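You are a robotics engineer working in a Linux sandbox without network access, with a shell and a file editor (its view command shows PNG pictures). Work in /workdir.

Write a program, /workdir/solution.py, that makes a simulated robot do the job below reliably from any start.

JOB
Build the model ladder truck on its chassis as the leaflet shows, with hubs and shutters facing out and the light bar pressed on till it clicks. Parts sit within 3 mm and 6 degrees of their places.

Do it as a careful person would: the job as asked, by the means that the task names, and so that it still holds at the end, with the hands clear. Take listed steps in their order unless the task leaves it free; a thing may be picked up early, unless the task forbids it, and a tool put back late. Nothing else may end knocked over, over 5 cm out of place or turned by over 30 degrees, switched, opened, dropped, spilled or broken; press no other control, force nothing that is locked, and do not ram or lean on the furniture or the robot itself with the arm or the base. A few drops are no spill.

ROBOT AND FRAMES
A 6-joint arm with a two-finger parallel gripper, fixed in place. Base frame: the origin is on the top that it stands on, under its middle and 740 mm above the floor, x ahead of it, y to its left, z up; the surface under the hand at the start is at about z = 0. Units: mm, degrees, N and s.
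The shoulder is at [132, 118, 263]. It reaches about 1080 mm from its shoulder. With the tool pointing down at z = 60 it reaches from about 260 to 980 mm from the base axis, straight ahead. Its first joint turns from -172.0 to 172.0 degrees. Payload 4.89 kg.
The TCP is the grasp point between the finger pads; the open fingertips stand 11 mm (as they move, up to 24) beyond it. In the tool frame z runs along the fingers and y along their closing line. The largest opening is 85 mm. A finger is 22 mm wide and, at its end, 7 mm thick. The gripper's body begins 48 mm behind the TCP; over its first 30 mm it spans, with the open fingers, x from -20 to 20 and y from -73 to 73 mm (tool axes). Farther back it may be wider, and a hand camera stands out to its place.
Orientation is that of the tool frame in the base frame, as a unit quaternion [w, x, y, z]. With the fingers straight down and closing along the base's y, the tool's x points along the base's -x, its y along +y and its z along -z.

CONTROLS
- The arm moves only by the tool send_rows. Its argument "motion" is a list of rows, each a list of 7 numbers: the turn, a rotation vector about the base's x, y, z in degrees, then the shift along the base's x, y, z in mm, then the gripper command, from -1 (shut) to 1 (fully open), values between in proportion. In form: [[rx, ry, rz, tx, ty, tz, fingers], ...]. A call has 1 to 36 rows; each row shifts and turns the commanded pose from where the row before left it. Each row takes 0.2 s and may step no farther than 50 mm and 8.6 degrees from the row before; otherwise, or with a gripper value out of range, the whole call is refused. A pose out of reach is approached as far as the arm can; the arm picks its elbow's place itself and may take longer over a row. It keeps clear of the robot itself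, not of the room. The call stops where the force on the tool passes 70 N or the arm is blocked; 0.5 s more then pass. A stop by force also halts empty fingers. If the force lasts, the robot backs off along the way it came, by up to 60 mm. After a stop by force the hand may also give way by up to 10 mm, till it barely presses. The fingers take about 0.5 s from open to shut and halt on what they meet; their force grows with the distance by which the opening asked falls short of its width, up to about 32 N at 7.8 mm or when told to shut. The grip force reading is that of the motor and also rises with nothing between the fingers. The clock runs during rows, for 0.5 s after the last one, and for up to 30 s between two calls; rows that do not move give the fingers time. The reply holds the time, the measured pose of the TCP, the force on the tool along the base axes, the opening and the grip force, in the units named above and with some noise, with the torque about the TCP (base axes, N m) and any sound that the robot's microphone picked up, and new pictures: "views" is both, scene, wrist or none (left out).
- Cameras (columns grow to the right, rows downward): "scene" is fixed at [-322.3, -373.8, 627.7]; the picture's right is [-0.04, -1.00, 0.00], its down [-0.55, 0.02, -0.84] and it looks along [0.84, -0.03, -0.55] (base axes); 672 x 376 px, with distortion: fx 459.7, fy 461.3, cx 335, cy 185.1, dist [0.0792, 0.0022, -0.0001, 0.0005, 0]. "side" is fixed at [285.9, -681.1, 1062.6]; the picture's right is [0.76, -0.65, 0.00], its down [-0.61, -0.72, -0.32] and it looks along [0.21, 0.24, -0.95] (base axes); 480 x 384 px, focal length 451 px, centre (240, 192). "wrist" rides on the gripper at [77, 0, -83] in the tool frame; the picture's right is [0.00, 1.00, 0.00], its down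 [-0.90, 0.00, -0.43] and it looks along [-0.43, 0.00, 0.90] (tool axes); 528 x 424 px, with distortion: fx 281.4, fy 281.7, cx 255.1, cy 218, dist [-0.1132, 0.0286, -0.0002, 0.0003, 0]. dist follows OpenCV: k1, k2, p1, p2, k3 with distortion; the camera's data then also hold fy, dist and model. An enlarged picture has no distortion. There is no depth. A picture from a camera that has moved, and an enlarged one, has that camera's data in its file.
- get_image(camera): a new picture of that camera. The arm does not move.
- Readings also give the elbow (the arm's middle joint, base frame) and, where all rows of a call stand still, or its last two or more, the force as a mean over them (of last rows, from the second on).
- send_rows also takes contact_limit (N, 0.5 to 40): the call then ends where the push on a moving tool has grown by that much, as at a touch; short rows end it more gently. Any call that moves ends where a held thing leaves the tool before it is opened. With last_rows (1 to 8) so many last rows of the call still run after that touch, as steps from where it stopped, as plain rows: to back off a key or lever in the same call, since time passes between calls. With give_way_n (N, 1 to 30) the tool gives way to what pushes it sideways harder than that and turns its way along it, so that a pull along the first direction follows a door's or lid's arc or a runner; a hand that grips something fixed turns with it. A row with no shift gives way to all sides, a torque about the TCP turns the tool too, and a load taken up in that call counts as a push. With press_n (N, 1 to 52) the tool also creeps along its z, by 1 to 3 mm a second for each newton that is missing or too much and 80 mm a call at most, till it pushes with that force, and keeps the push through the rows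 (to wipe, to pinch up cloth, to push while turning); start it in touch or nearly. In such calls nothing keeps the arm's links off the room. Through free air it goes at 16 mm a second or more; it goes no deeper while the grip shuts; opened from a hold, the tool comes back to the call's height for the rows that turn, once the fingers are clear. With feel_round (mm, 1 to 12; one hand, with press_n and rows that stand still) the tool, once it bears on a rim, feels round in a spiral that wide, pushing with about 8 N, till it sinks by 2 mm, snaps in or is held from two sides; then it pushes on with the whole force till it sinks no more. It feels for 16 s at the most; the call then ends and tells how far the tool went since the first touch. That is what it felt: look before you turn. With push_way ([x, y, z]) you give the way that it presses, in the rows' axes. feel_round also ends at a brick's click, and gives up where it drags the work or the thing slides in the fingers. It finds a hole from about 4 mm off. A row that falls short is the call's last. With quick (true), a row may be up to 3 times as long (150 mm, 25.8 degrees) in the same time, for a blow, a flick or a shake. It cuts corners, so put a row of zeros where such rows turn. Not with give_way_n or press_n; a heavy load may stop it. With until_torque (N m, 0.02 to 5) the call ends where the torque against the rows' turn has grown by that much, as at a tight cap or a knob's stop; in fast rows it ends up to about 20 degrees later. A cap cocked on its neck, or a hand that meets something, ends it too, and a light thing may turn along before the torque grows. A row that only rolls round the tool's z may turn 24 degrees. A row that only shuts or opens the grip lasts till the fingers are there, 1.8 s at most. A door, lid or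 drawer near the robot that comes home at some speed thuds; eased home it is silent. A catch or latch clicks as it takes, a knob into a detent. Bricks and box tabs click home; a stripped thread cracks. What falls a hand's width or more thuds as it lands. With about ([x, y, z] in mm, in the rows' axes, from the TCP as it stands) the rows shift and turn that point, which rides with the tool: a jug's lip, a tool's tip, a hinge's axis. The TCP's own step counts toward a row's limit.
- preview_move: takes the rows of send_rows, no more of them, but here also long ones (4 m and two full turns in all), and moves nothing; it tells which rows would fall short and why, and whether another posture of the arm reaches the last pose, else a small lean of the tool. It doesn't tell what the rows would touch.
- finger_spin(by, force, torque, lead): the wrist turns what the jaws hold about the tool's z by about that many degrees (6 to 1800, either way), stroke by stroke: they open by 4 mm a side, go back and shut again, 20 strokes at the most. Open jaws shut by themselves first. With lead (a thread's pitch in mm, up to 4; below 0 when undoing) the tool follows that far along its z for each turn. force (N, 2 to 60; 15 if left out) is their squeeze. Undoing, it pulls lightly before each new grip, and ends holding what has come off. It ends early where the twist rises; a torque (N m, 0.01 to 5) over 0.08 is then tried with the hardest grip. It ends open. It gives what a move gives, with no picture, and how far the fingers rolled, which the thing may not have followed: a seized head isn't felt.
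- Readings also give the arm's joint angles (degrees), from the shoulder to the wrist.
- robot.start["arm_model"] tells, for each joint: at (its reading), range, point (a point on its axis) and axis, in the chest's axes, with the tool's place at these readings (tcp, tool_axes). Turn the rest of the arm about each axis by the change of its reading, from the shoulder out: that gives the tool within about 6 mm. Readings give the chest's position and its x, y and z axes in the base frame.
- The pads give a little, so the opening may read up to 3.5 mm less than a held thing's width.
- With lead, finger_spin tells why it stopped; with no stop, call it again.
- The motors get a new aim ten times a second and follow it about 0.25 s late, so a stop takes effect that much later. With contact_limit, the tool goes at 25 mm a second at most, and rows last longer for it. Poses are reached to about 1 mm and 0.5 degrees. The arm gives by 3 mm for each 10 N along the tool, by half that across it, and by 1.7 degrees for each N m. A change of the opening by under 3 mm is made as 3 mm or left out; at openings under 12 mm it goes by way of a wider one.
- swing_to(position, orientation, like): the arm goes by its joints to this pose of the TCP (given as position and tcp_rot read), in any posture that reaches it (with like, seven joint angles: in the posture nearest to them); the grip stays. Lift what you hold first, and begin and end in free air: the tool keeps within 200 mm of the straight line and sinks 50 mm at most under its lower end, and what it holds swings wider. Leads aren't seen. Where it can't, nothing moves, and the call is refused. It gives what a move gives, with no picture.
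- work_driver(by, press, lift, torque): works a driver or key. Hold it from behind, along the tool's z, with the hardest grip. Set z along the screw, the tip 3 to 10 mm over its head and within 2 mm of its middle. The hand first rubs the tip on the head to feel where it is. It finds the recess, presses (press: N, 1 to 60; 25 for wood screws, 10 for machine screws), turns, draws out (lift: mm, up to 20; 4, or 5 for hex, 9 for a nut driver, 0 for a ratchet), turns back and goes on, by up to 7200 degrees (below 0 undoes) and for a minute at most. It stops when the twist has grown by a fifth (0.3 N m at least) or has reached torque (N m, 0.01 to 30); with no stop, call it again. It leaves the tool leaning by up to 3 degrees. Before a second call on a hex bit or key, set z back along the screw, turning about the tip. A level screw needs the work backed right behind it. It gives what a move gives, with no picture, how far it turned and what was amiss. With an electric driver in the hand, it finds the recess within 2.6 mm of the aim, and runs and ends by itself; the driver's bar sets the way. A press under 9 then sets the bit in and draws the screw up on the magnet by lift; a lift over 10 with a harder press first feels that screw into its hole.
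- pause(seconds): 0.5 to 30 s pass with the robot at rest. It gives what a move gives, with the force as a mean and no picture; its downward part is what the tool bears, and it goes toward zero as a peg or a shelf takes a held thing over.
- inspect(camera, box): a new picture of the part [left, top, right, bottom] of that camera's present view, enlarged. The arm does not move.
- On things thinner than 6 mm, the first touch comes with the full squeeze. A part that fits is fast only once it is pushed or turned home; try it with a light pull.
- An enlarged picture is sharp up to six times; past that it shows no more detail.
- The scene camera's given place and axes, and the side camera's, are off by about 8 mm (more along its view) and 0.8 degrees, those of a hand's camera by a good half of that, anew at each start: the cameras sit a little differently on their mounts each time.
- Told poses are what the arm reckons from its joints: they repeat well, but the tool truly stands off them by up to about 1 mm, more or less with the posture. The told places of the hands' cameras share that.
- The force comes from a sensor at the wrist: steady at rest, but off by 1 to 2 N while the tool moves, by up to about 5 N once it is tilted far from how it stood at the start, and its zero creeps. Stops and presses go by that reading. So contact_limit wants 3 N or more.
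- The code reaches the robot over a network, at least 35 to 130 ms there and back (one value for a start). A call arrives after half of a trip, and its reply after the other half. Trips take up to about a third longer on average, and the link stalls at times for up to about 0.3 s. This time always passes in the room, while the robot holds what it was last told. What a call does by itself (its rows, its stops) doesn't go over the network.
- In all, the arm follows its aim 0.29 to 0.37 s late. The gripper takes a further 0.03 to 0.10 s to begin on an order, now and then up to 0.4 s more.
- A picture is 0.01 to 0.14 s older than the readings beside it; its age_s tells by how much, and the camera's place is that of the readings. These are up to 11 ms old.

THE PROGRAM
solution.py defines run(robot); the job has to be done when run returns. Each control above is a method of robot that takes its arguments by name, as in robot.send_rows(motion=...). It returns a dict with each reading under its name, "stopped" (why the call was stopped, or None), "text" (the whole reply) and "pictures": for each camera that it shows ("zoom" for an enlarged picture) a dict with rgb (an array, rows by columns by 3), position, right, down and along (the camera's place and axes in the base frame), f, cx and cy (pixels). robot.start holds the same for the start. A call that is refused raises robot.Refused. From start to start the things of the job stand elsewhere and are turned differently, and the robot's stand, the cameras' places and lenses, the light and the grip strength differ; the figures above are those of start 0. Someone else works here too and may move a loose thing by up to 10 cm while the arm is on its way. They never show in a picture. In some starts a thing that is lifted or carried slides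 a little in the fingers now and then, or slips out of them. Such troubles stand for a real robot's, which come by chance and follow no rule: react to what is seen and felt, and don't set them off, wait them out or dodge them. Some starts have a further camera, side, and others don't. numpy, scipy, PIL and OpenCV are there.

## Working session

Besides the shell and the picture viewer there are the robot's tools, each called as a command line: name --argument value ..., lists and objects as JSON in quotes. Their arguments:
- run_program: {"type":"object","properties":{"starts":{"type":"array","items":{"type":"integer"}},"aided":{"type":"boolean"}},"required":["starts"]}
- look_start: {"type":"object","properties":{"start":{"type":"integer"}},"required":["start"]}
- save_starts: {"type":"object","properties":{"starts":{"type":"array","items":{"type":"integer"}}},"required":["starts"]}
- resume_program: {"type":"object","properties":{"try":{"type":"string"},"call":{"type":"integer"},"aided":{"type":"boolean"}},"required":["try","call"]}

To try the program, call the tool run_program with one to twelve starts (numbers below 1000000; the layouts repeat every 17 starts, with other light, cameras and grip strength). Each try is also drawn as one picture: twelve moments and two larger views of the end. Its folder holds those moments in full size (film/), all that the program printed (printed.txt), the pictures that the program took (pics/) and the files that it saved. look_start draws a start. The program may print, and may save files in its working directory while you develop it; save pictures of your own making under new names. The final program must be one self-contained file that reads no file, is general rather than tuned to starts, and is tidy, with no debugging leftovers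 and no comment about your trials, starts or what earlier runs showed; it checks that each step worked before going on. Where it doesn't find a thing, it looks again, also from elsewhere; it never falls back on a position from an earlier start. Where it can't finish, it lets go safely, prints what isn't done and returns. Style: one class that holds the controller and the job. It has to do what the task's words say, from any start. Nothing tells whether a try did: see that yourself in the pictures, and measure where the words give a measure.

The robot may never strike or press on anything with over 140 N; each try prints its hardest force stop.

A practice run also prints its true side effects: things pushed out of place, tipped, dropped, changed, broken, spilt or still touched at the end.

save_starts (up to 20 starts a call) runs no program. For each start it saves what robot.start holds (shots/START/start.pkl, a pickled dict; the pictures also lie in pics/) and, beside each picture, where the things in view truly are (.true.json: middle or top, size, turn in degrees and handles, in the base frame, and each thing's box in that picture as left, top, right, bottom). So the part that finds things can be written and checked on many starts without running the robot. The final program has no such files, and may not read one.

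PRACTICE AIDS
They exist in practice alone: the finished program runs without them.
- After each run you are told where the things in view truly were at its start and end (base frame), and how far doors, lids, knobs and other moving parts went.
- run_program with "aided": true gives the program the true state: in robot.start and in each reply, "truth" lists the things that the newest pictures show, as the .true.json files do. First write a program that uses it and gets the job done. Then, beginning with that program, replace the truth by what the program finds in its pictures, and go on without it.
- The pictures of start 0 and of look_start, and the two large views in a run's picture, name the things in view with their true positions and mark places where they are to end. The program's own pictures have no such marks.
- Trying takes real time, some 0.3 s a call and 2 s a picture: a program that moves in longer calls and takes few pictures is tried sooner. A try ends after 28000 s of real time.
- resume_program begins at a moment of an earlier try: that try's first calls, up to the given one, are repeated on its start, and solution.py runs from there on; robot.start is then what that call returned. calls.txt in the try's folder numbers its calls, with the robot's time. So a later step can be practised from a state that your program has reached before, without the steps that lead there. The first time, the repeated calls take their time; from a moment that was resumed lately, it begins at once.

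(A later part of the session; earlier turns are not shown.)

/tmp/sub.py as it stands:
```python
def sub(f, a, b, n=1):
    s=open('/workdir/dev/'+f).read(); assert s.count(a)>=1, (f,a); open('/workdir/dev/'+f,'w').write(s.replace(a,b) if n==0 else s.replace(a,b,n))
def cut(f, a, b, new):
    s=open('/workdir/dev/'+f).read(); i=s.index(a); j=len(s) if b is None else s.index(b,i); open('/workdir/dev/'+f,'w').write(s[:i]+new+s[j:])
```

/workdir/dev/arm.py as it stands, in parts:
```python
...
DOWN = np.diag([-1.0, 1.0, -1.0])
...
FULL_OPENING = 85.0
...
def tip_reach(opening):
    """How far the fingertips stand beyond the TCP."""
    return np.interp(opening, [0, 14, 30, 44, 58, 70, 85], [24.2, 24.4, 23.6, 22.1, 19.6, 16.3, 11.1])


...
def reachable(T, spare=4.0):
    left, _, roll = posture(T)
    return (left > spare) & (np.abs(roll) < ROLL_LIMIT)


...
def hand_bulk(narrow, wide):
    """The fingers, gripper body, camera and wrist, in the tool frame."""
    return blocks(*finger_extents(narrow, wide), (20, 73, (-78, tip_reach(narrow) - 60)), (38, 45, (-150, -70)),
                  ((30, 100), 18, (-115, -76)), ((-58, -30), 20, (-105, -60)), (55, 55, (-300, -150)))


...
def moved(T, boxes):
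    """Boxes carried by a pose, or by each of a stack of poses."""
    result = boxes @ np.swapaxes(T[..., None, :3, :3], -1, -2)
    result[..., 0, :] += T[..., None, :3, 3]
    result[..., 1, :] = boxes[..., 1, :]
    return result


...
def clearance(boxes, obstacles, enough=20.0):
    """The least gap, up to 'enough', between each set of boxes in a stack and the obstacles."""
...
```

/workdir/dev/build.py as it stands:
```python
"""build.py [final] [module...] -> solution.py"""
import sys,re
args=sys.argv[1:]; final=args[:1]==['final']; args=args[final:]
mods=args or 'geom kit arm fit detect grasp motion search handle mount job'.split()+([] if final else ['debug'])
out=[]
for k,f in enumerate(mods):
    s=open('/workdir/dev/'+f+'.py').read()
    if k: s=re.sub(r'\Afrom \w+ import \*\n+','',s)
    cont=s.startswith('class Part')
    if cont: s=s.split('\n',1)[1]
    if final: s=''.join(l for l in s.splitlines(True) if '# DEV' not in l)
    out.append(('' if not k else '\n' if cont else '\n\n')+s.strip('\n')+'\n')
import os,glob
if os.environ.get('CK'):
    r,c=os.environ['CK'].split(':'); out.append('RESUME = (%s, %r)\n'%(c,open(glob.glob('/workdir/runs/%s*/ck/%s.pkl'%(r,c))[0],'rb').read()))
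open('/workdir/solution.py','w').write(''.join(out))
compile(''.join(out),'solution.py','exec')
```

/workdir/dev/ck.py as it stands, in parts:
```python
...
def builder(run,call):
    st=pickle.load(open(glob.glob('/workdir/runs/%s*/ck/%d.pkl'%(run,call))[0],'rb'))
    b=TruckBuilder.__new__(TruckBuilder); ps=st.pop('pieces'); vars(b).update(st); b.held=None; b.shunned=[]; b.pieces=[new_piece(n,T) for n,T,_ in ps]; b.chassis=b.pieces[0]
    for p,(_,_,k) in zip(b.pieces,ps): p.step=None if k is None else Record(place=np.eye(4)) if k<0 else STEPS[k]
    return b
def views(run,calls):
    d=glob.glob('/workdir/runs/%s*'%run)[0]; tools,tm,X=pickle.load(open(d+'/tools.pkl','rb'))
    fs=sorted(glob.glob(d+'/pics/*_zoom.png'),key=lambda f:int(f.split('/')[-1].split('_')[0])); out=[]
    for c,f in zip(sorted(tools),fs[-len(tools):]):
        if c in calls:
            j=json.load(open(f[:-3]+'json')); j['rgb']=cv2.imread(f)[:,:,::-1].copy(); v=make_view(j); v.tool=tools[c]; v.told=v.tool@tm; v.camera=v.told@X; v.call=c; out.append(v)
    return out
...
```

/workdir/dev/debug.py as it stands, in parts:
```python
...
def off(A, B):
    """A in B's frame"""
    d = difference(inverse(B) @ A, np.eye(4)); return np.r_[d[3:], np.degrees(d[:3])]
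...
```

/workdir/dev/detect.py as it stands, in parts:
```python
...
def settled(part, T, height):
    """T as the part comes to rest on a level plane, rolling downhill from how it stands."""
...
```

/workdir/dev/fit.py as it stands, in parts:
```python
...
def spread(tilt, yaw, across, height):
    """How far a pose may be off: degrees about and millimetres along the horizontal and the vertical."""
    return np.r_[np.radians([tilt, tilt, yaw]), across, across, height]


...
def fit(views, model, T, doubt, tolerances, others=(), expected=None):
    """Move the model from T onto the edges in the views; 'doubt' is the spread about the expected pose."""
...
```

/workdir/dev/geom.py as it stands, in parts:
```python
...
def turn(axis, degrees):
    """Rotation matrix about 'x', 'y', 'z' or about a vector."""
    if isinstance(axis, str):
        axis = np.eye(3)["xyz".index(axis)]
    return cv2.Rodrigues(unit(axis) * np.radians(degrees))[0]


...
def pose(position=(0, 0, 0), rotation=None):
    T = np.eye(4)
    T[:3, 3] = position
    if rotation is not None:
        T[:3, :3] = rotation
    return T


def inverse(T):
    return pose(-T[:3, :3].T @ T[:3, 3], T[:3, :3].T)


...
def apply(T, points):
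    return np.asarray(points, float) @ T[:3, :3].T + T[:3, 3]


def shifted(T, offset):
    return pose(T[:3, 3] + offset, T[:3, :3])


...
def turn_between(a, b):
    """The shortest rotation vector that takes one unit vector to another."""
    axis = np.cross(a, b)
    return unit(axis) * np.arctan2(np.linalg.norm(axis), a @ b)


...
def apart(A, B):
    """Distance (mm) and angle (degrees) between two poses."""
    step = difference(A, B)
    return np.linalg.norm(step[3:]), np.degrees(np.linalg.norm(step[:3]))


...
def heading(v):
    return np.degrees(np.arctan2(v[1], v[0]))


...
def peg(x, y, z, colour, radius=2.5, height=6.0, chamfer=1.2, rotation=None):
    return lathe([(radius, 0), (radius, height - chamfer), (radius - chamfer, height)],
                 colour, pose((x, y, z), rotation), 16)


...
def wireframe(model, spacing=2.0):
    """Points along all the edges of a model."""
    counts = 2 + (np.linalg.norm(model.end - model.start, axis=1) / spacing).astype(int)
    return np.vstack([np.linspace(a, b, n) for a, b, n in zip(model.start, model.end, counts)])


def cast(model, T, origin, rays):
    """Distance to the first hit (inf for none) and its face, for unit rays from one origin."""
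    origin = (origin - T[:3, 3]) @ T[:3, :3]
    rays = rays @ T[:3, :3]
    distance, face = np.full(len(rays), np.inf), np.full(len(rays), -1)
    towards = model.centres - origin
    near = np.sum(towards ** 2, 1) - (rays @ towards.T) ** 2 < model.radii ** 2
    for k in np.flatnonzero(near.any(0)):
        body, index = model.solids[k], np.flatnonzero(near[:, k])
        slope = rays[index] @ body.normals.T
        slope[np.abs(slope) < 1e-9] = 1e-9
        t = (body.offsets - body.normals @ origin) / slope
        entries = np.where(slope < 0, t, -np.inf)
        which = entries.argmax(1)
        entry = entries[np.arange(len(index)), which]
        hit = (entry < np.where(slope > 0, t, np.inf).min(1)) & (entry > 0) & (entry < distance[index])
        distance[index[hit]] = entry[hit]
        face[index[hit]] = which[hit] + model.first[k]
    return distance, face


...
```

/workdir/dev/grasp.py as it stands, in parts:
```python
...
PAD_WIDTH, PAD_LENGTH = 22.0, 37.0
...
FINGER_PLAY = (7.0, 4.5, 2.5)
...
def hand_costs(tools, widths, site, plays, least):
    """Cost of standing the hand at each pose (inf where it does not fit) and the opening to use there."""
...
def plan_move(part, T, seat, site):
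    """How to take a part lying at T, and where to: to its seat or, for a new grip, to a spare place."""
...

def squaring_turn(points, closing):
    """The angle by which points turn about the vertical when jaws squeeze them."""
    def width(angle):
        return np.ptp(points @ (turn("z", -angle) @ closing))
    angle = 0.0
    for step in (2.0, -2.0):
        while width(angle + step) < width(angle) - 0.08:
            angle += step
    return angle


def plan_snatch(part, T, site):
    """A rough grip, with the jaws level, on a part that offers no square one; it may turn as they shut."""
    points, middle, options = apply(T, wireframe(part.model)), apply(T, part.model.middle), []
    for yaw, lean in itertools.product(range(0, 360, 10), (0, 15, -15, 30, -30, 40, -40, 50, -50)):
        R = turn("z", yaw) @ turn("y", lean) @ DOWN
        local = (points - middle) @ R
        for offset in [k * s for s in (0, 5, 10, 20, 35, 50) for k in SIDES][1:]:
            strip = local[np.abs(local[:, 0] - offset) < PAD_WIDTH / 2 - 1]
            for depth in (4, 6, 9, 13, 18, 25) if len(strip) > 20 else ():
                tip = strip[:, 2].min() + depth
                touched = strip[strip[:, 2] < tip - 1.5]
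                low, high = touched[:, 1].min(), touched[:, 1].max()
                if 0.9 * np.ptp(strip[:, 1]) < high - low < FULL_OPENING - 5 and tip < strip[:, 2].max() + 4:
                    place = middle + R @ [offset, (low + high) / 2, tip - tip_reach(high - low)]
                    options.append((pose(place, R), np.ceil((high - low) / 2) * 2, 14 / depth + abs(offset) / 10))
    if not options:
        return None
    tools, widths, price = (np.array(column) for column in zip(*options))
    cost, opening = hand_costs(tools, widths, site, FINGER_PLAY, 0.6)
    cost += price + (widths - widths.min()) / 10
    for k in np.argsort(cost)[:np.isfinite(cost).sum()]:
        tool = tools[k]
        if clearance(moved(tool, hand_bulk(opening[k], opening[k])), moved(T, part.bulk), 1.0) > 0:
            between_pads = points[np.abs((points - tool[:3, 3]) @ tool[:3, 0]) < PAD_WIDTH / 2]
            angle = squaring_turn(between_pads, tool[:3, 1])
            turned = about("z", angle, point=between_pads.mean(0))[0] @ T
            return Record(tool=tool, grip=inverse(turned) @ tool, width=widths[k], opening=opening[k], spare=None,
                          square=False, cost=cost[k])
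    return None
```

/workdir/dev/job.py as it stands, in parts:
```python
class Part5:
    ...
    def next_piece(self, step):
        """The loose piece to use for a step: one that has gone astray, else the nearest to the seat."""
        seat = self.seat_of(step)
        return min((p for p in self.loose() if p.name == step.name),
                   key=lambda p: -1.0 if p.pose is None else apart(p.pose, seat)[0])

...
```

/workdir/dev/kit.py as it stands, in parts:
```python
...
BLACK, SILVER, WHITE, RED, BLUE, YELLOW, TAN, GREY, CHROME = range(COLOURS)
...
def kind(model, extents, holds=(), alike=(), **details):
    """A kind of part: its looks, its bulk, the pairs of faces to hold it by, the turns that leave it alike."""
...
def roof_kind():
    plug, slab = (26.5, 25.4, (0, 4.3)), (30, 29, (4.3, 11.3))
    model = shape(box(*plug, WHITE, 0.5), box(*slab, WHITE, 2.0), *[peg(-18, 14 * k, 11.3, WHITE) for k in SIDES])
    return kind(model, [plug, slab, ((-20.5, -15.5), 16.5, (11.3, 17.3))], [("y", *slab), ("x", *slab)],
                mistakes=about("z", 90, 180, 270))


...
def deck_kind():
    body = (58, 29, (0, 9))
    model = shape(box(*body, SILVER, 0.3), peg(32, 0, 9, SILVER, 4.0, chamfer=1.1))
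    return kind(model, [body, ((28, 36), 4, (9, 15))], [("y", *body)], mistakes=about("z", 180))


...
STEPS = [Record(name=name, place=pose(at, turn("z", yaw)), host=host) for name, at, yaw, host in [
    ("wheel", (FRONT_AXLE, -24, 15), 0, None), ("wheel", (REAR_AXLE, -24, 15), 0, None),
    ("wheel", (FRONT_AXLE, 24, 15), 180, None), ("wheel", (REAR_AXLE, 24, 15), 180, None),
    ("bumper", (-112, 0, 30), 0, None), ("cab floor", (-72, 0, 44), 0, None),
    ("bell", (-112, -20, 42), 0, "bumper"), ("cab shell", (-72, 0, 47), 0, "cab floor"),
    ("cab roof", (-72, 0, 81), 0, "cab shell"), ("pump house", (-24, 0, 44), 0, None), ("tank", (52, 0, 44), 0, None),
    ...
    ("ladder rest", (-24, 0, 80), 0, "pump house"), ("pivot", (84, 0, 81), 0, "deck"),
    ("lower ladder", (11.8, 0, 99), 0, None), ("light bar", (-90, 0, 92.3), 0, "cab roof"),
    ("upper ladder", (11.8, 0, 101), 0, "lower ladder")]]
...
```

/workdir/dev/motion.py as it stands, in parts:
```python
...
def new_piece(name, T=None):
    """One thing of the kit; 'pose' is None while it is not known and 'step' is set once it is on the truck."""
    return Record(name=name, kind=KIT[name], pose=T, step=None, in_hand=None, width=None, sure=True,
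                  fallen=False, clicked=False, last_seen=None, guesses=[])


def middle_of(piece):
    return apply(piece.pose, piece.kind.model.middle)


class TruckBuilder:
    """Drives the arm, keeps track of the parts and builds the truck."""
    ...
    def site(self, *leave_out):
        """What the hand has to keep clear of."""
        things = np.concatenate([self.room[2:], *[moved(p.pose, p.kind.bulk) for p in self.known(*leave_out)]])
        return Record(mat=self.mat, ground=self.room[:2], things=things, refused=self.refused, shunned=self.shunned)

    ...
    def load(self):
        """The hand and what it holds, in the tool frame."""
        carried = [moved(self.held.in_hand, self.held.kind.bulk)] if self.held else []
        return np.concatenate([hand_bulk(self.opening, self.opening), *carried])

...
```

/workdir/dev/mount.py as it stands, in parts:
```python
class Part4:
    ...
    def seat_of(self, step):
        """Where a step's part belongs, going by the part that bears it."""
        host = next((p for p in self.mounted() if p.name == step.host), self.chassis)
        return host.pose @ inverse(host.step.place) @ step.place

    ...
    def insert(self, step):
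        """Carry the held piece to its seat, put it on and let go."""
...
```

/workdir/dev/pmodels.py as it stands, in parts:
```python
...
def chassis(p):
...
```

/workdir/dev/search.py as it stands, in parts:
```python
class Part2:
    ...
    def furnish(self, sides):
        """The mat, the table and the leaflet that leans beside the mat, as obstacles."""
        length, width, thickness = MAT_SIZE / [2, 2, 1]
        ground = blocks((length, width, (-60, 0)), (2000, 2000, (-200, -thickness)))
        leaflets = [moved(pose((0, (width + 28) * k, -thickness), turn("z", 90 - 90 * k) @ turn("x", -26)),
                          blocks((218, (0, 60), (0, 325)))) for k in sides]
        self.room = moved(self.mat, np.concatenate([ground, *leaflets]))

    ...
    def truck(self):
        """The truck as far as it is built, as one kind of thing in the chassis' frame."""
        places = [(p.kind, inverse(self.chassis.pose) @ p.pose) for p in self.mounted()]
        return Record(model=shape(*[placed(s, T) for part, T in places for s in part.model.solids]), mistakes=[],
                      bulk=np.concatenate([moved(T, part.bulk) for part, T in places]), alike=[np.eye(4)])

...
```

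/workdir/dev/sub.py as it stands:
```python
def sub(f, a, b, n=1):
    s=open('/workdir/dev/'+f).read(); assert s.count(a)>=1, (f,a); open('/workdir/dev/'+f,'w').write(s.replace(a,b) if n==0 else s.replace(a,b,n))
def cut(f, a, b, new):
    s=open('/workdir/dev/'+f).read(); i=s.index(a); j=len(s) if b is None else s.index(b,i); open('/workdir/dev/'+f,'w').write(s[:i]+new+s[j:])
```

View /tmp/m.png

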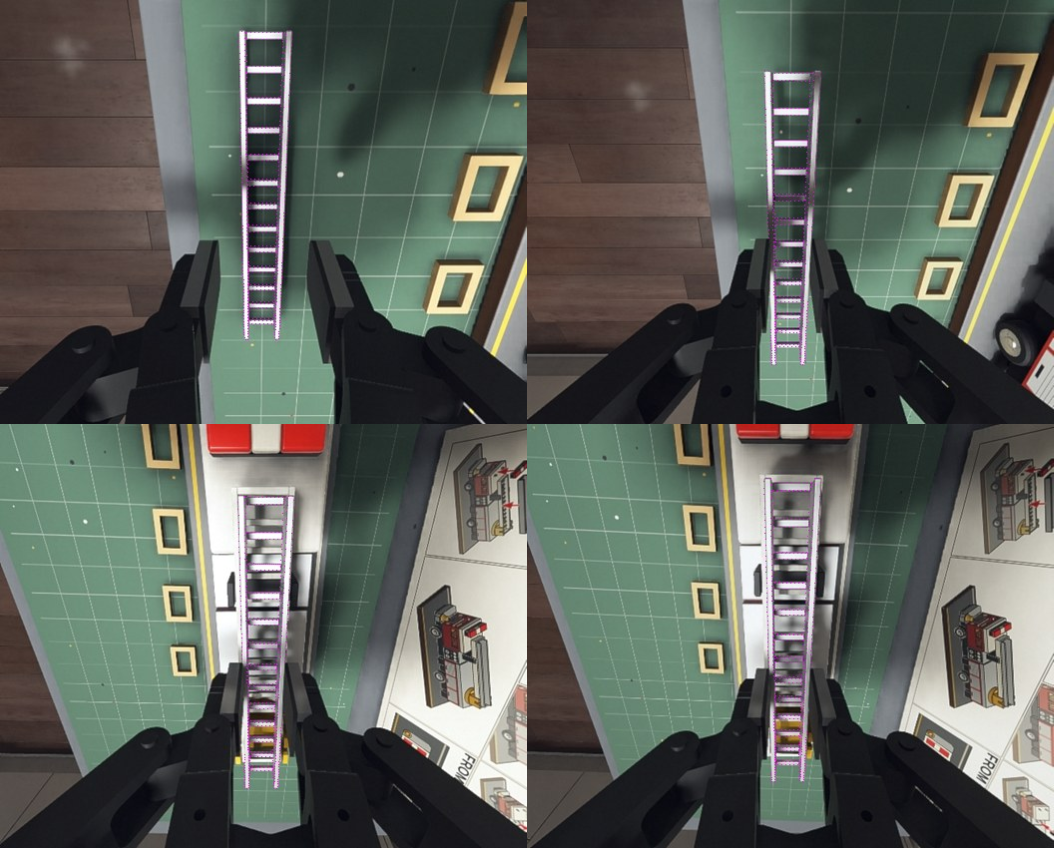

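```bash
cd /workdir; cat > /tmp/t.py <<'E'
import sys; sys.path.insert(0,'/workdir/dev')
from ck import *
run='022_start3'
for ck in (1105,1169,1298):
    b=builder(run,ck); C=inverse(b.chassis.pose)
    for p in b.pieces:
        if p.name in('lower ladder','upper ladder','pivot','ladder rest','deck') and p.step: print(ck,p.name,off(C@p.pose,p.step.place))
b=builder(run,1169); C=inverse(b.chassis.pose)
low=[p for p in b.pieces if p.name=='lower ladder'][0]
for v in views(run,[1189,1194,1200,1206,1212,1283,1288]):
    print(v.call,'tool',(C@v.tool)[:3,3], 'x',(C@v.tool)[:3,0])
for v in views(run,range(1290,1299)):
    print(v.call, off(fit([v],low.kind.model,low.pose,spread(0.1,1,2,0.2),(2,1,0.6,0.4)).pose,low.pose))
E
python /tmp/t.py; grep -n "lower ladder" runs/022_start3/log.txt | cut -c1-140
```

```text
1105 deck [ 0.67 -0.34  0.02  0.   -0.    0.19]
1105 ladder rest [ 0.33 -0.47 -0.05  0.01  0.   -0.49]
1105 pivot [ 1.35 -0.58  0.07  0.   -0.    0.29]
1105 lower ladder [ 0.76 -0.57  0.29  0.   -0.01  0.05]
1169 deck [ 0.67 -0.34  0.02  0.   -0.    0.19]
1169 ladder rest [ 0.33 -0.47 -0.05  0.01  0.   -0.49]
1169 pivot [ 1.35 -0.58  0.07  0.   -0.    0.29]
1169 lower ladder [ 0.76 -0.57  0.29  0.   -0.01  0.05]
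1298 deck [ 0.67 -0.34  0.02  0.   -0.    0.19]
1298 ladder rest [ 0.33 -0.47 -0.05  0.01  0.   -0.49]
1298 pivot [ 1.35 -0.58  0.07  0.   -0.    0.29]
1298 lower ladder [ 1.79 -0.63  0.35  0.01 -0.04 -0.14]
1298 upper ladder [ 2.24 -0.47  0.14  0.01 -0.05 -0.17]
1189 tool [ 12.19  -0.93 191.11] x [-1.   -0.01 -0.  ]
1194 tool [ 12.64  -1.09 150.71] x [-1.    0.   -0.01]
1200 tool [ 12.75   0.25 150.52] x [-1.   -0.01 -0.01]
1206 tool [ 12.93  -0.68 150.72] x [-1.   -0.01 -0.  ]
1212 tool [ 13.72  -0.49 150.62] x [-1.   -0.01 -0.01]
1283 tool [ 21.88  -0.74 191.26] x [-1.   -0.01 -0.  ]
1288 tool [ 22.72  -0.   151.06] x [-1.   -0.01 -0.  ]
1295 [ 0.96  0.11  0.1   0.05 -0.04 -0.06]
1298 [ 0.76 -0.22  0.07  0.01  0.    0.17]
331:1063 ===== lower ladder
332:1069 examine lower ladder r0.64 s0.75 c0.86 n1089 lead 25 [-0.26 -0.92  0.32 -4.03 -0.07 -0.02]
333:1072 examine lower ladder r0.61 s0.72 c0.84 n1502 lead 25 [-0.24 -0.73 -0.1  -4.1  -0.13 -0.1 ]
334:1076 examine lower ladder r0.61 s0.73 c0.83 n2052 lead 30 [-0.21 -0.72 -0.12 -4.22 -0.17 -0.1 ]
336:1080 pick lower ladder r0.68 s0.75 c0.91 n614 [ 0.15  0.19 -0.06 -0.05  0.07  0.07]
347:1105 check lower ladder r0.65 s0.75 c0.87 n1018 lead 17 [ 0.7  -0.7   0.59  0.3  -0.08 -0.01]
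471:1310 final lower ladder r0.73 s0.82 c0.89 n641 [ 1.87 -0.48  0.25  0.32 -0.18 -0.01]
```

```bash
cd /workdir; cat > /tmp/t.py <<'E'
import sys; sys.path.insert(0,'/workdir/dev')
from ck import *
run='022_start3'
b=builder(run,1169); C=b.chassis.pose
low=[p for p in b.pieces if p.name=='lower ladder'][0]
for p in b.pieces:
    if p.name in ('lower ladder','light bar'): p.step0,p.step=p.step,None
tr=b.truck().model
oth=[(p.kind.model,p.pose) for p in b.pieces if p.step]
for v in views(run,list(range(1100,1106))+list(range(1124,1170))+[1189,1194,1200,1247,1283,1288,1295,1298]):
    T=fit([v],tr,C,spread(0.08,0.5,1,0.2),(1.5,1,0.6,0.4,0.3),[(low.kind.model,low.pose)])
    res=[]
    for dx in (0,2):
        r=fit([v],low.kind.model,T.pose@pose((11.8+dx,0,99)),spread(0.1,1,2,0.1),(1.5,1,0.6,0.4,0.3)); res.append((off(r.pose,T.pose@pose((11.8,0,99)))[:3],round(r.support,2),r.count))
    print(v.call,off(T.pose,C)[[0,1,5]],*res)
E
python /tmp/t.py
```

```text
1102 [-0.51  0.16  0.  ] (array([ 0.8 , -0.67,  0.09]), np.float64(0.7), 616) (array([ 0.81, -0.67,  0.08]), np.float64(0.7), 617)
1105 [-0.87  0.53  0.04] (array([ 0.62, -0.05,  0.08]), np.float64(0.75), 474) (array([ 0.63, -0.04,  0.07]), np.float64(0.75), 475)
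1126 [-0.13 -0.13 -0.02] (array([0.13, 1.82, 0.  ]), np.float64(0.61), 238) (array([3.19, 1.63, 0.01]), np.float64(0.56), 231)
1131 [-0.11 -0.16 -0.12] (array([0.41, 1.73, 0.  ]), np.float64(0.57), 405) (array([ 0.42,  1.73, -0.  ]), np.float64(0.57), 406)
1142 [-0.22  0.06  0.06] (array([3.25, 1.79, 0.02]), np.float64(0.59), 375) (array([3.26, 1.78, 0.01]), np.float64(0.59), 375)
1146 [-0.26  0.09  0.26] (array([ 0.52, -0.39,  0.01]), np.float64(0.75), 301) (array([ 0.56, -0.38,  0.  ]), np.float64(0.74), 306)
1149 [-0.14  0.36  0.24] (array([ 0.76, -1.4 ,  0.  ]), np.float64(0.78), 400) (array([ 0.76, -1.39, -0.  ]), np.float64(0.78), 402)
1152 [0.18 1.17 0.87] (array([ 0.39, -1.59,  0.01]), np.float64(0.82), 336) (array([ 0.4 , -1.52, -0.01]), np.float64(0.82), 335)
1166 [-0.04 -0.06 -0.01] (array([-2.94,  1.9 , -0.01]), np.float64(0.19), 336) (array([ 0.62,  2.17, -0.  ]), np.float64(0.16), 315)
1169 [0.05 0.34 0.16] (array([ 0.54, -0.4 ,  0.01]), np.float64(0.73), 304) (array([ 0.56, -0.36, -0.  ]), np.float64(0.73), 305)
1189 [-0.25 -0.15 -0.02] (array([ 0.54, -0.14,  0.06]), np.float64(0.65), 449) (array([ 0.55, -0.2 ,  0.06]), np.float64(0.65), 451)
1194 [-0.11 -0.09  0.06] (array([ 0.69, -1.08,  0.02]), np.float64(0.6), 557) (array([ 0.7 , -1.04,  0.01]), np.float64(0.6), 555)
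1200 [0.09 0.14 0.04] (array([ 0.95, -0.4 ,  0.05]), np.float64(0.62), 554) (array([ 0.96, -0.39,  0.04]), np.float64(0.62), 557)
1247 [-0.15  0.15 -0.  ] (array([ 1.54, -0.93,  0.01]), np.float64(0.54), 522) (array([ 1.57, -0.91,  0.01]), np.float64(0.54), 520)
1283 [ 0.15  0.06 -0.02] (array([ 1.53, -0.4 ,  0.03]), np.float64(0.64), 441) (array([ 1.54, -0.45,  0.01]), np.float64(0.65), 445)
1288 [0.09 0.06 0.01] (array([ 1.54, -0.69,  0.04]), np.float64(0.61), 557) (array([ 1.55, -0.7 ,  0.03]), np.float64(0.62), 558)
1295 [-0.15  0.13 -0.05] (array([ 1.92, -0.65,  0.05]), np.float64(0.66), 634) (array([ 1.92, -0.64,  0.04]), np.float64(0.66), 636)
1298 [-0.37  0.27 -0.04] (array([ 1.74, -0.37,  0.06]), np.float64(0.45), 511) (array([ 1.82, -0.36,  0.05]), np.float64(0.45), 509)
```

```bash
cd /workdir; cat dev/t_plan.py; cat dev/layouts.py | head -30; ls shots dev/*.pkl runs/00[9]*/ runs/010_start5; grep -h "SNATCH\|shut" runs/022_start2/log.txt | grep -A1 SNATCH | cut -c1-150 | tail -8
```

```text
import sys,time; sys.path.insert(0,'/workdir/dev')
from dd import *
from motion import TruckBuilder
def one(L):
    name,mat,C,things=L; o=Record(mat=mat); TruckBuilder.furnish(o,[1]); P=[]; lines=[]
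    for n,T in things:
        if n=='cradled wheel': P+=[Record(name='wheel',kind=KIT['wheel'],pose=T,on=0),Record(name='cradle',kind=KIT['cradle'],pose=T,on=0)]
        else: P.append(Record(name=n,kind=KIT[n],pose=T,on=0))
    for n,at,yaw in STEPS:
        p=[q for q in P if q.name==n and not q.on][0]; seat=C@pose(at,turn('z',yaw)); txt=''
        for hop in range(4):
            th=np.concatenate([o.room[2:]]+[moved(q.pose,q.kind.bulk) for q in P if q is not p]); t0=time.time()
            m=plan_move(p.kind,p.pose,seat,mat,o.room[:2],th)
            if m is None: txt+=' NONE'; break
            tip=m.grip[:3,3]+m.grip[:3,2]*tip_reach(m.width); lean=np.degrees(np.arccos(-m.tool[2,2].clip(-1,1))); sk=apart(m.tool,m.start@m.grip)[1]
            txt+=' [w%.0f+%.0f tip %s lean %.0f%s c%.1f %.1fs]'%(m.width,m.opening-m.width,np.round(tip,1),lean,' skew %.0f'%sk if sk>1 else '',m.cost,time.time()-t0)
            if m.spare is None: break
            p.pose=m.spare
        p.pose=seat; p.on=1
        if name=='1' or hop or m is None or lean>5: lines.append(f'{name} {n}{txt}')
    return lines
from multiprocessing import Pool
for l in Pool(2).map(one,pickle.load(open('/workdir/dev/layouts.pkl','rb'))): print('\n'.join(l))
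"""detect everything in the saved surveys -> dev/layouts.pkl"""
import sys,time; sys.path.insert(0,'/workdir/dev')
from dd import *
ORDER=['chassis','deck','cab roof','pump house','tank','locker','locker','cab shell','cab floor','lower ladder','upper ladder','pivot']+['cradled wheel']*4+['bumper','light bar','bell','ladder rest']
def one(f):
    d=dataset(f); t0=time.time()
    mat=d.T@pose((0,-82,0)); mat=pose(mat[:3,3],turn('z',heading(mat[:3,0])))
    plan=make_plan(d.survey,mat,(-450,-220),(450,250),moved(mat,blocks((380,165,(-9,0)))))
    barred=moved(mat,blocks((215,(200,400),(-20,100))))
    known=[]; later=[]; out=''
    for n in ORDER:
        r=detect(plan,KIT[n],FACES[:1],known,barred,4)
        if r and r[0].rating>(.58 if 'wheel' not in n else .5): known.append(Record(name=n,kind=KIT[n],pose=r[0].pose))
        else: later.append(n)
    for n in later:
        r=detect(plan,KIT[n],distinct_faces(KIT[n]),known,barred,8); out+=f' later {n} '+str(np.array([x.rating for x in r[:4]]))
        known.append(Record(name=n,kind=KIT[n],pose=r[0].pose))
    for p in known:
        n,k,T=p.name,p.kind,p.pose; tr=[t for m,t in d.truth if m==n.replace('cradled ','')]
        if tr:
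            t=min(tr,key=lambda t:np.linalg.norm(apply(T,k.model.middle)[:2]-t['centre'][:2])); e=np.linalg.norm(apply(T,k.model.middle)[:2]-t['centre'][:2])
            a=abs(wrapped(heading(T[:3,0])-t['yaw'])); a=min(a,180-a) if len(k.alike)>1 or 'wheel' in n else a
            if e>3 or a>4: out+=' %s!%.0fmm,%.0fdeg'%(n,e,a)
        tilt=np.degrees(np.arccos(T[2,2]))
        if tilt<6.5: p.pose=pose((*T[:2,3],mat[2,3]),turn('z',heading(T[:3,0])))
    print(f.split('/')[-2],'%.0fs'%(time.time()-t0),out,flush=True)
    return f.split('start')[1][:-9],mat,d.T,[(p.name,p.pose) for p in known]
if __name__=='__main__':
    from multiprocessing import Pool
    pickle.dump(Pool(2).map(one,SETS),open('/workdir/dev/layouts.pkl','wb'))
dev/cal1.pkl
dev/fit_bar.pkl
dev/fit_bell.pkl
dev/fit_bumper.pkl
dev/fit_deck.pkl
dev/fit_floor.pkl
dev/fit_house.pkl
dev/fit_locker.pkl
dev/fit_lower.pkl
dev/fit_pivot.pkl
dev/fit_rest.pkl
dev/fit_roof.pkl
dev/fit_shell.pkl
dev/fit_tank.pkl
dev/fit_upper.pkl
dev/fit_wheel.pkl
dev/layouts.pkl

runs/009_start1/:
calls.txt
data.pkl
film
film.png
pics
printed.txt
solution.py

runs/010_start5:
calls.txt
data.pkl
film
film.png
pics
printed.txt
solution.py

shots:
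0
1
10
11
12
13
14
15
16
2
3
4
5
6
7
8
9
753 plan w26+14 tip [61.94 21.92 16.83] dir [0.33 0.37 0.87] lean 30 cost 9.65  SNATCH
762   shut 0.0 of 26.0 at [ 0.57  0.37 -0.2   0.26 -0.25 -0.27] [ 2.  -0.1  0.9]
803 plan w28+14 tip [48.88 26.15 21.71] dir [ 0.13  0.48 -0.87] lean 30 cost 8.47  SNATCH
812   shut 0.0 of 28.0 at [-0.33  0.08  0.23  0.02 -0.15  0.04] [ 0.7 -1.5  0.8]
853 plan w18+14 tip [ 62.35 -22.82  17.38] dir [ 0.32 -0.38 -0.87] lean 30 cost 9.34  SNATCH
862   shut 0.0 of 18.0 at [ 0.44  0.08 -0.22  0.15  0.07  0.13] [ 1.8 -0.1  1. ]
903 plan w54+14 tip [ 7.52  2.75 13.41] dir [ 0.26 -0.01 -0.97] lean 15 cost 6.85  SNATCH
912   shut 30.3 of 54.0 at [-0.24  0.03 -1.13  0.06  0.32 -0.34] [-1.   0.6  3.5]
```

```bash
cd /workdir; cat > dev/t_far.py <<'E'
"""plan all steps of all layouts offline; list what is not plain"""
import sys,time; sys.path.insert(0,'/workdir/dev')
from ck import *
def one(L):
    name,mat,C,things=L; b=TruckBuilder.__new__(TruckBuilder); b.mat=mat; b.furnish([1]); b.held=None; b.refused=[]; b.shunned=[]
    b.chassis=new_piece('chassis',C); b.chassis.step=Record(place=np.eye(4)); b.pieces=[b.chassis]; lines=[]
    for n,T in things:
        if n=='cradled wheel': b.pieces+=[new_piece('wheel',T),new_piece('cradle',T)]
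        elif n!='chassis': b.pieces.append(new_piece(n,T))
    for step in STEPS:
        p=b.next_piece(step); seat=b.seat_of(step); txt=''; odd=False
        if ONLY and step.name not in ONLY: p.pose=seat; p.step=step; continue
        for hop in range(4):
            t0=time.time(); site=b.site(p); c=middle_of(p)
            m=plan_move(p.kind,p.pose,seat,site) or plan_snatch(p.kind,p.pose,site)
            txt+=' r%.0f a%.0f'%(np.hypot(*c[:2]),(heading(p.pose[:3,0])-heading(c)+90)%180-90)
            if m is None: txt+=' NONE'; odd=True; break
            tip=m.grip[:3,3]+m.grip[:3,2]*tip_reach(m.width); lean=np.degrees(np.arccos(-m.tool[2,2].clip(-1,1)))
            sk=apart(m.tool,p.pose@m.grip)[1]
            txt+=' [w%.0f+%.0f tip %s lean %.0f%s c%.1f]'%(m.width,m.opening-m.width,np.round(tip),lean,'' if m.square else ' SNATCH %.0f'%sk,m.cost)
            odd|=not m.square or hop>0
            if not m.square or m.spare is None: break
            p.pose=settled(p.kind,m.spare,mat[2,3])
        p.pose=seat; p.step=step
        if odd: lines.append(f'{name} {step.name}{txt}')
    return lines
ONLY=sys.argv[1:]
if __name__=='__main__':
    from multiprocessing import Pool
    for l in Pool(2).map(one,pickle.load(open('/workdir/dev/layouts.pkl','rb'))):
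        if l: print('\n'.join(l))
E
python dev/build.py; time python dev/t_far.py
```

```text
0 locker r927 a-9 [w13+14 tip [0. 0. 3.] lean 0 c8.5] r474 a-8 [w13+14 tip [-0.  0. 24.] lean 0 c4.4]
2 tank r1064 a79 [w32+14 tip [-49.  28.  21.] lean 40 SNATCH 0 c10.8]
2 locker r970 a-6 [w13+14 tip [-6.  0.  3.] lean 0 c8.7] r520 a-1 [w13+14 tip [-0.  0. 24.] lean 0 c4.4]
3 locker r1055 a88 [w32+14 tip [-67.   8.  11.] lean 30 SNATCH 60 c9.2]
4 locker r972 a-16 [w13+14 tip [-3.  0.  3.] lean 0 c8.6] r829 a-0 [w13+14 tip [-0.  0. 24.] lean 0 c4.4]
5 locker r969 a-6 [w13+14 tip [-6.  0.  3.] lean 0 c8.7] r520 a-1 [w13+14 tip [-0.  0. 24.] lean 0 c4.4]
5 locker r1004 a12 [w13+14 tip [2. 0. 5.] lean 10 c9.0] r520 a-1 [w13+14 tip [-0.  0. 24.] lean 0 c4.4]
6 bumper r542 a14 [w18+14 tip [ 0. -0.  2.] lean 41 c27.2] r550 a14 [w18+14 tip [ 0. -6.  9.] lean 50 c14.8] r570 a45 [w58+14 tip [3. 0. 2.] lean 0 c1.7]
6 tank r1097 a-71 [w24+14 tip [53. 26. 27.] lean 50 SNATCH 0 c12.2]
6 locker r1101 a-5 [w13+14 tip [-40.   0.   8.] lean 20 c11.8] r569 a-1 [w13+14 tip [-0.  0. 24.] lean 0 c4.4]
7 locker r1025 a-8 [w13+14 tip [-13.   0.  14.] lean 10 c9.5] r573 a-6 [w13+14 tip [-0.  0. 24.] lean 0 c4.4]
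7 locker r1097 a90 [w16+14 tip [ 56. -16.  30.] lean 50 SNATCH 0 c11.9]
7 deck r1000 a87 [w70+14 tip [-1.  3.  6.] lean 30 SNATCH 24 c9.0]
10 locker r1027 a-8 [w13+14 tip [-19.   0.   5.] lean 10 c9.7] r574 a-6 [w13+14 tip [-0.  0. 24.] lean 0 c4.4]
10 locker r1021 a-5 [w13+14 tip [-12.   0.   5.] lean 10 c9.4] r574 a-6 [w13+14 tip [-0.  0. 24.] lean 0 c4.4]
11 tank r1091 a68 [w30+14 tip [-51.  24.  27.] lean 50 SNATCH 0 c12.4]
11 locker r1025 a-8 [w13+14 tip [-13.   0.  14.] lean 10 c9.5] r571 a-2 [w13+14 tip [-0.  0. 24.] lean 0 c4.4]
11 locker r989 a-84 [w24+14 tip [10.  1.  6.] lean 15 SNATCH 22 c4.0]
11 deck r1059 a-70 [w26+14 tip [ 50. -38.  11.] lean 50 SNATCH 0 c11.5]
12 locker r976 a-9 [w13+14 tip [-9.  0.  3.] lean 0 c8.8] r523 a-7 [w13+14 tip [-0.  0. 24.] lean 0 c4.4]
12 locker r1078 a87 [w12+14 tip [ 57. -17.  27.] lean 40 SNATCH 0 c9.6]
12 ladder rest r540 a73 [w36+14 tip [ 4.  0. 10.] lean 1 c15.2] r502 a-84 [w36+14 tip [-3.  0. 13.] lean 50 c10.9]
real	1m59.683s
user	3m51.114s
sys	0m4.429s
```

```bash
cd /workdir
cat > /tmp/e.py <<'E'
import sys; sys.path.insert(0,'/workdir/dev')
from sub import *
sub('kit.py','peg(-18, 14 * k, 11.3, WHITE)','peg(-19, 14 * k, 11.3, WHITE)')
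sub('kit.py','((-20.5, -15.5), 16.5, (11.3, 17.3))','((-21.5, -16.5), 16.5, (11.3, 17.3))')
sub('kit.py','(-90, 0, 92.3)','(-91, 0, 92.3)')
sub('geom.py','def cast(model, T','''def filling(model, spacing=3.0):
    """Points along the edges of a model and throughout its solids."""
    axes = [np.linspace(a + 0.05, b - 0.05, 2 + int((b - a) / spacing)) for a, b in zip(model.low, model.high)]
    grid = np.stack(np.meshgrid(*axes), -1).reshape(-1, 3)
    within = np.any([np.all(grid @ s.normals.T <= s.offsets + 0.35, 1) for s in model.solids], 0)
    return np.vstack([wireframe(model, spacing), grid[within]])


def cast(model, T''')
cut('grasp.py','def squaring_turn',None,'''def squaring(points, tool):
    """The motion by which points come to lie narrowest when the jaws squeeze them."""
    steps = [turn(tool[:3, axis], angle) for axis in (0, 2) for angle in (1.5, -1.5)]
    R, middle = np.eye(3), points.mean(0)
    for _ in range(80):
        options = [R] + [step @ R for step in steps]
        R = options[np.argmin([np.ptp(points @ (tool[:3, 1] @ Q)) + 0.05 * (Q is not R) for Q in options])]
    return pose(middle - R @ middle, R)


def within_jaws(points, tool, tip):
    """Those of the points that lie between the fingers, up to 'tip' beyond the TCP."""
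    local = apply(inverse(tool), points)
    return points[(np.abs(local[:, 0]) < PAD_WIDTH / 2) & (local[:, 2] < tip)]


def rough_grips(model, T, points):
    """Tool poses from all sides that straddle a part near its middle, each with the width it spans and a cost."""
    size = model.high - model.low
    shifts = [s for s in (0, 15, -15, 30, -30) if abs(s) <= max(0, size.max() / 2 - 22)]
    leans, tilts = (0, 15, -15, 30, -30, 40, -40, 50, -50), (0, 10, -10, 20, -20, 30, -30)
    for yaw, lean, tilt, shift in itertools.product(range(0, 360, 10), leans, tilts, shifts):
        R = turn("z", yaw) @ turn("x", tilt) @ turn("y", lean) @ DOWN
        spot = apply(T, model.middle) + shift * T[:3, size.argmax()]
        if reachable(pose(spot - 30 * R[:, 2], R)):
            local = (points - spot) @ R
            strip = local[np.abs(local[:, 0]) < PAD_WIDTH / 2]
            for depth in (5, 8, 12, 17, 23, 30):
                tip = strip[:, 2].min() + depth
                across = strip[strip[:, 2] < tip, 1]
                width = np.ceil(np.ptp(across) / 2) * 2
                if width < FULL_OPENING - 5 and tip < strip[:, 2].max() + 4:
                    place = spot + R @ [0, (across.min() + across.max()) / 2, tip - tip_reach(width)]
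                    yield pose(place, R), width, 25 / depth + abs(shift) / 15 + abs(tilt) / 8 + width / 10


def plan_snatch(part, T, site):
    """A rough grip on a part that offers no square one; the part may turn as the jaws shut."""
    points = apply(T, filling(part.model))
    options = list(rough_grips(part.model, T, points))
    if not options:
        return None
    tools, widths, price = (np.array(column) for column in zip(*options))
    cost, opening = hand_costs(tools, widths, site, FINGER_PLAY, 0.6)
    cost += price
    for k in np.argsort(cost)[:min(1500, np.isfinite(cost).sum())]:
        tool, tip = tools[k], tip_reach(widths[k])
        if clearance(moved(tool, hand_bulk(opening[k], opening[k])), moved(T, part.bulk), 1.0) > 0.5:
            motion = squaring(within_jaws(points, tool, tip), tool)
            pinched, spanned = (within_jaws(apply(motion, points), tool, z) @ tool[:3, 1] for z in (tip - 3, np.inf))
            if len(pinched) > 20 and np.ptp(pinched) > 0.9 * np.ptp(spanned):
                centring = (tool[:3, 3] @ tool[:3, 1] - (pinched.min() + pinched.max()) / 2) * tool[:3, 1]
                return Record(tool=tool, grip=inverse(shifted(motion @ T, centring)) @ tool, width=widths[k],
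                              opening=opening[k], spare=None, square=False, cost=cost[k])
    return None
''')
E
python /tmp/e.py; python dev/build.py; sed -i "s/' SNATCH %.0f'%sk,m.cost)/' SNATCH %.0f tilt %.0f dir %s %.0fs'%(sk,np.degrees(np.arcsin(m.tool[2,1])),np.round(m.grip[:3,1],2),time.time()-t0),m.cost)/" dev/t_far.py; time python dev/t_far.py tank locker deck | grep "SNATCH\|NONE"
```

```text
2 tank r1064 a79 [w38+14 tip [ 0. -0. 17.] lean 25 SNATCH 23 tilt -20 dir [-0.   -1.    0.01] 4s c9.3]
3 locker r1055 a88 [w22+14 tip [ 0. -0. 15.] lean 25 SNATCH 23 tilt -20 dir [ 0.   -1.    0.01] 4s c7.7]
6 tank r1097 a-71 [w28+14 tip [-1. -3. 14.] lean 30 SNATCH 62 tilt -30 dir [-0.01  0.02 -1.  ] 3s c10.7]
7 locker r1097 a90 [w44+14 tip [-42.   2.  13.] lean 50 SNATCH 93 tilt 0 dir [ 0.03 -0.15  0.99] 2s c11.9]
7 deck r1000 a87 [w34+14 tip [30. 21.  3.] lean 30 SNATCH 82 tilt 0 dir [ 0.27 -0.44  0.86] 4s c10.6]
11 tank r1091 a68 [w26+14 tip [ 3. -6. 14.] lean 30 SNATCH 60 tilt -30 dir [ 0.  0. -1.] 3s c10.5]
11 locker r989 a-84 [w24+14 tip [ 1. -0.  9.] lean 15 SNATCH 22 tilt 0 dir [-0.01 -1.    0.01] 4s c4.2]
11 deck r1059 a-70 [w62+14 tip [ 20. -12.   8.] lean 40 SNATCH 82 tilt 0 dir [-0.24 -0.6  -0.76] 3s c12.9]
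12 locker r1078 a87 [w18+14 tip [-0. -0. 19.] lean 30 SNATCH 30 tilt -30 dir [0. 1. 0.] 2s c9.7]
real	0m38.220s
user	1m14.228s
sys	0m0.621s
```

```bash
cd /workdir; cat > /tmp/e.py <<'E'
import sys; sys.path.insert(0,'/workdir/dev')
from sub import *
sub('kit.py','''[body, ((28, 36), 4, (9, 15))], [("y", *body)]''','''[body, ((28, 36), 4, (9, 15))], [("y", *body), ("z", *body)]''')
cut('grasp.py','def squaring(','def rough_grips','''def squared_in_jaws(part, T, points, tool, tip):
    """The pose that the jaws turn a part to, or None unless they meet a pair of its holding faces."""
    local = apply(inverse(tool), points)
    pinched = local[(np.abs(local[:, 0]) < PAD_WIDTH / 2 - 1) & (local[:, 2] < tip - 3)]
    if not len(pinched):
        return None
    ends, held, options = pinched[pinched[:, 1].argsort()[[0, -1]]], inverse(tool) @ T, []
    for hold, A in itertools.product(part.holds, part.alike):
        axis = (held @ A)[:3, hold.axis]
        axis = axis * np.sign(axis[1])
        if axis[1] > 0.6 and (ends[1] - ends[0]) @ axis > np.ptp(hold.patch[hold.axis]) - 1.5:
            options.append(axis)
    if not options:
        return None
    R = cv2.Rodrigues(turn_between(max(options, key=lambda a: a[1]), np.array([0.0, 1.0, 0.0])))[0]
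    turned = (pinched - pinched.mean(0)) @ R[1]
    middle = pinched.mean(0) * [1, 0, 1] - [0, (turned.min() + turned.max()) / 2, 0]
    return tool @ pose(middle - R @ pinched.mean(0), R) @ held


''')
cut('grasp.py','    for k in np.argsort(cost)[:min(1500',None,'''    for k in np.argsort(cost)[:np.isfinite(cost).sum()]:
        turned = squared_in_jaws(part, T, points, tools[k], tip_reach(widths[k]))
        hand = moved(tools[k], hand_bulk(opening[k], opening[k]))
        if turned is not None and clearance(hand, moved(T, part.bulk), 1.0) > 0.5:
            return Record(tool=tools[k], grip=inverse(turned) @ tools[k], width=widths[k], opening=opening[k],
                          spare=None, square=False, cost=cost[k])
    return None
''')
E
python /tmp/e.py; python dev/build.py; time python dev/t_far.py tank locker deck | grep "SNATCH\|NONE"
```

```text
2 tank r1064 a79 [w38+14 tip [-0.  0. 17.] lean 25 SNATCH 23 tilt -20 dir [-0. -1. -0.] 4s c9.3]
3 locker r1055 a88 [w22+14 tip [ 0. -0. 15.] lean 25 SNATCH 22 tilt -20 dir [-0. -1. -0.] 3s c7.7]
6 tank r1097 a-71 [w42+14 tip [-1. -0. 19.] lean 36 SNATCH 28 tilt -20 dir [ 0. -1.  0.] 3s c11.0]
7 locker r1097 a90 [w26+14 tip [-3. -0. 21.] lean 41 SNATCH 40 tilt -30 dir [-0.  1.  0.] 2s c12.2]
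7 deck r1000 a87 [w68+14 tip [18. -0. 10.] lean 30 SNATCH 23 tilt 0 dir [-0.  1. -0.] 3s c12.0]
11 tank r1091 a68 [w48+14 tip [14.  0. 28.] lean 40 SNATCH 36 tilt 0 dir [0. 1. 0.] 2s c9.8]
11 locker r989 a-84 [w24+14 tip [ 1. -0.  9.] lean 15 SNATCH 21 tilt 0 dir [-0. -1. -0.] 4s c4.2]
11 deck r1059 a-70 [w72+13 tip [17. -0.  8.] lean 40 SNATCH 27 tilt 0 dir [-0.  1. -0.] 2s c13.2]
12 locker r1078 a87 [w18+14 tip [-0. -0. 19.] lean 30 SNATCH 30 tilt -30 dir [-0.  1. -0.] 2s c9.7]
real	0m34.690s
user	1m7.251s
sys	0m0.581s
```

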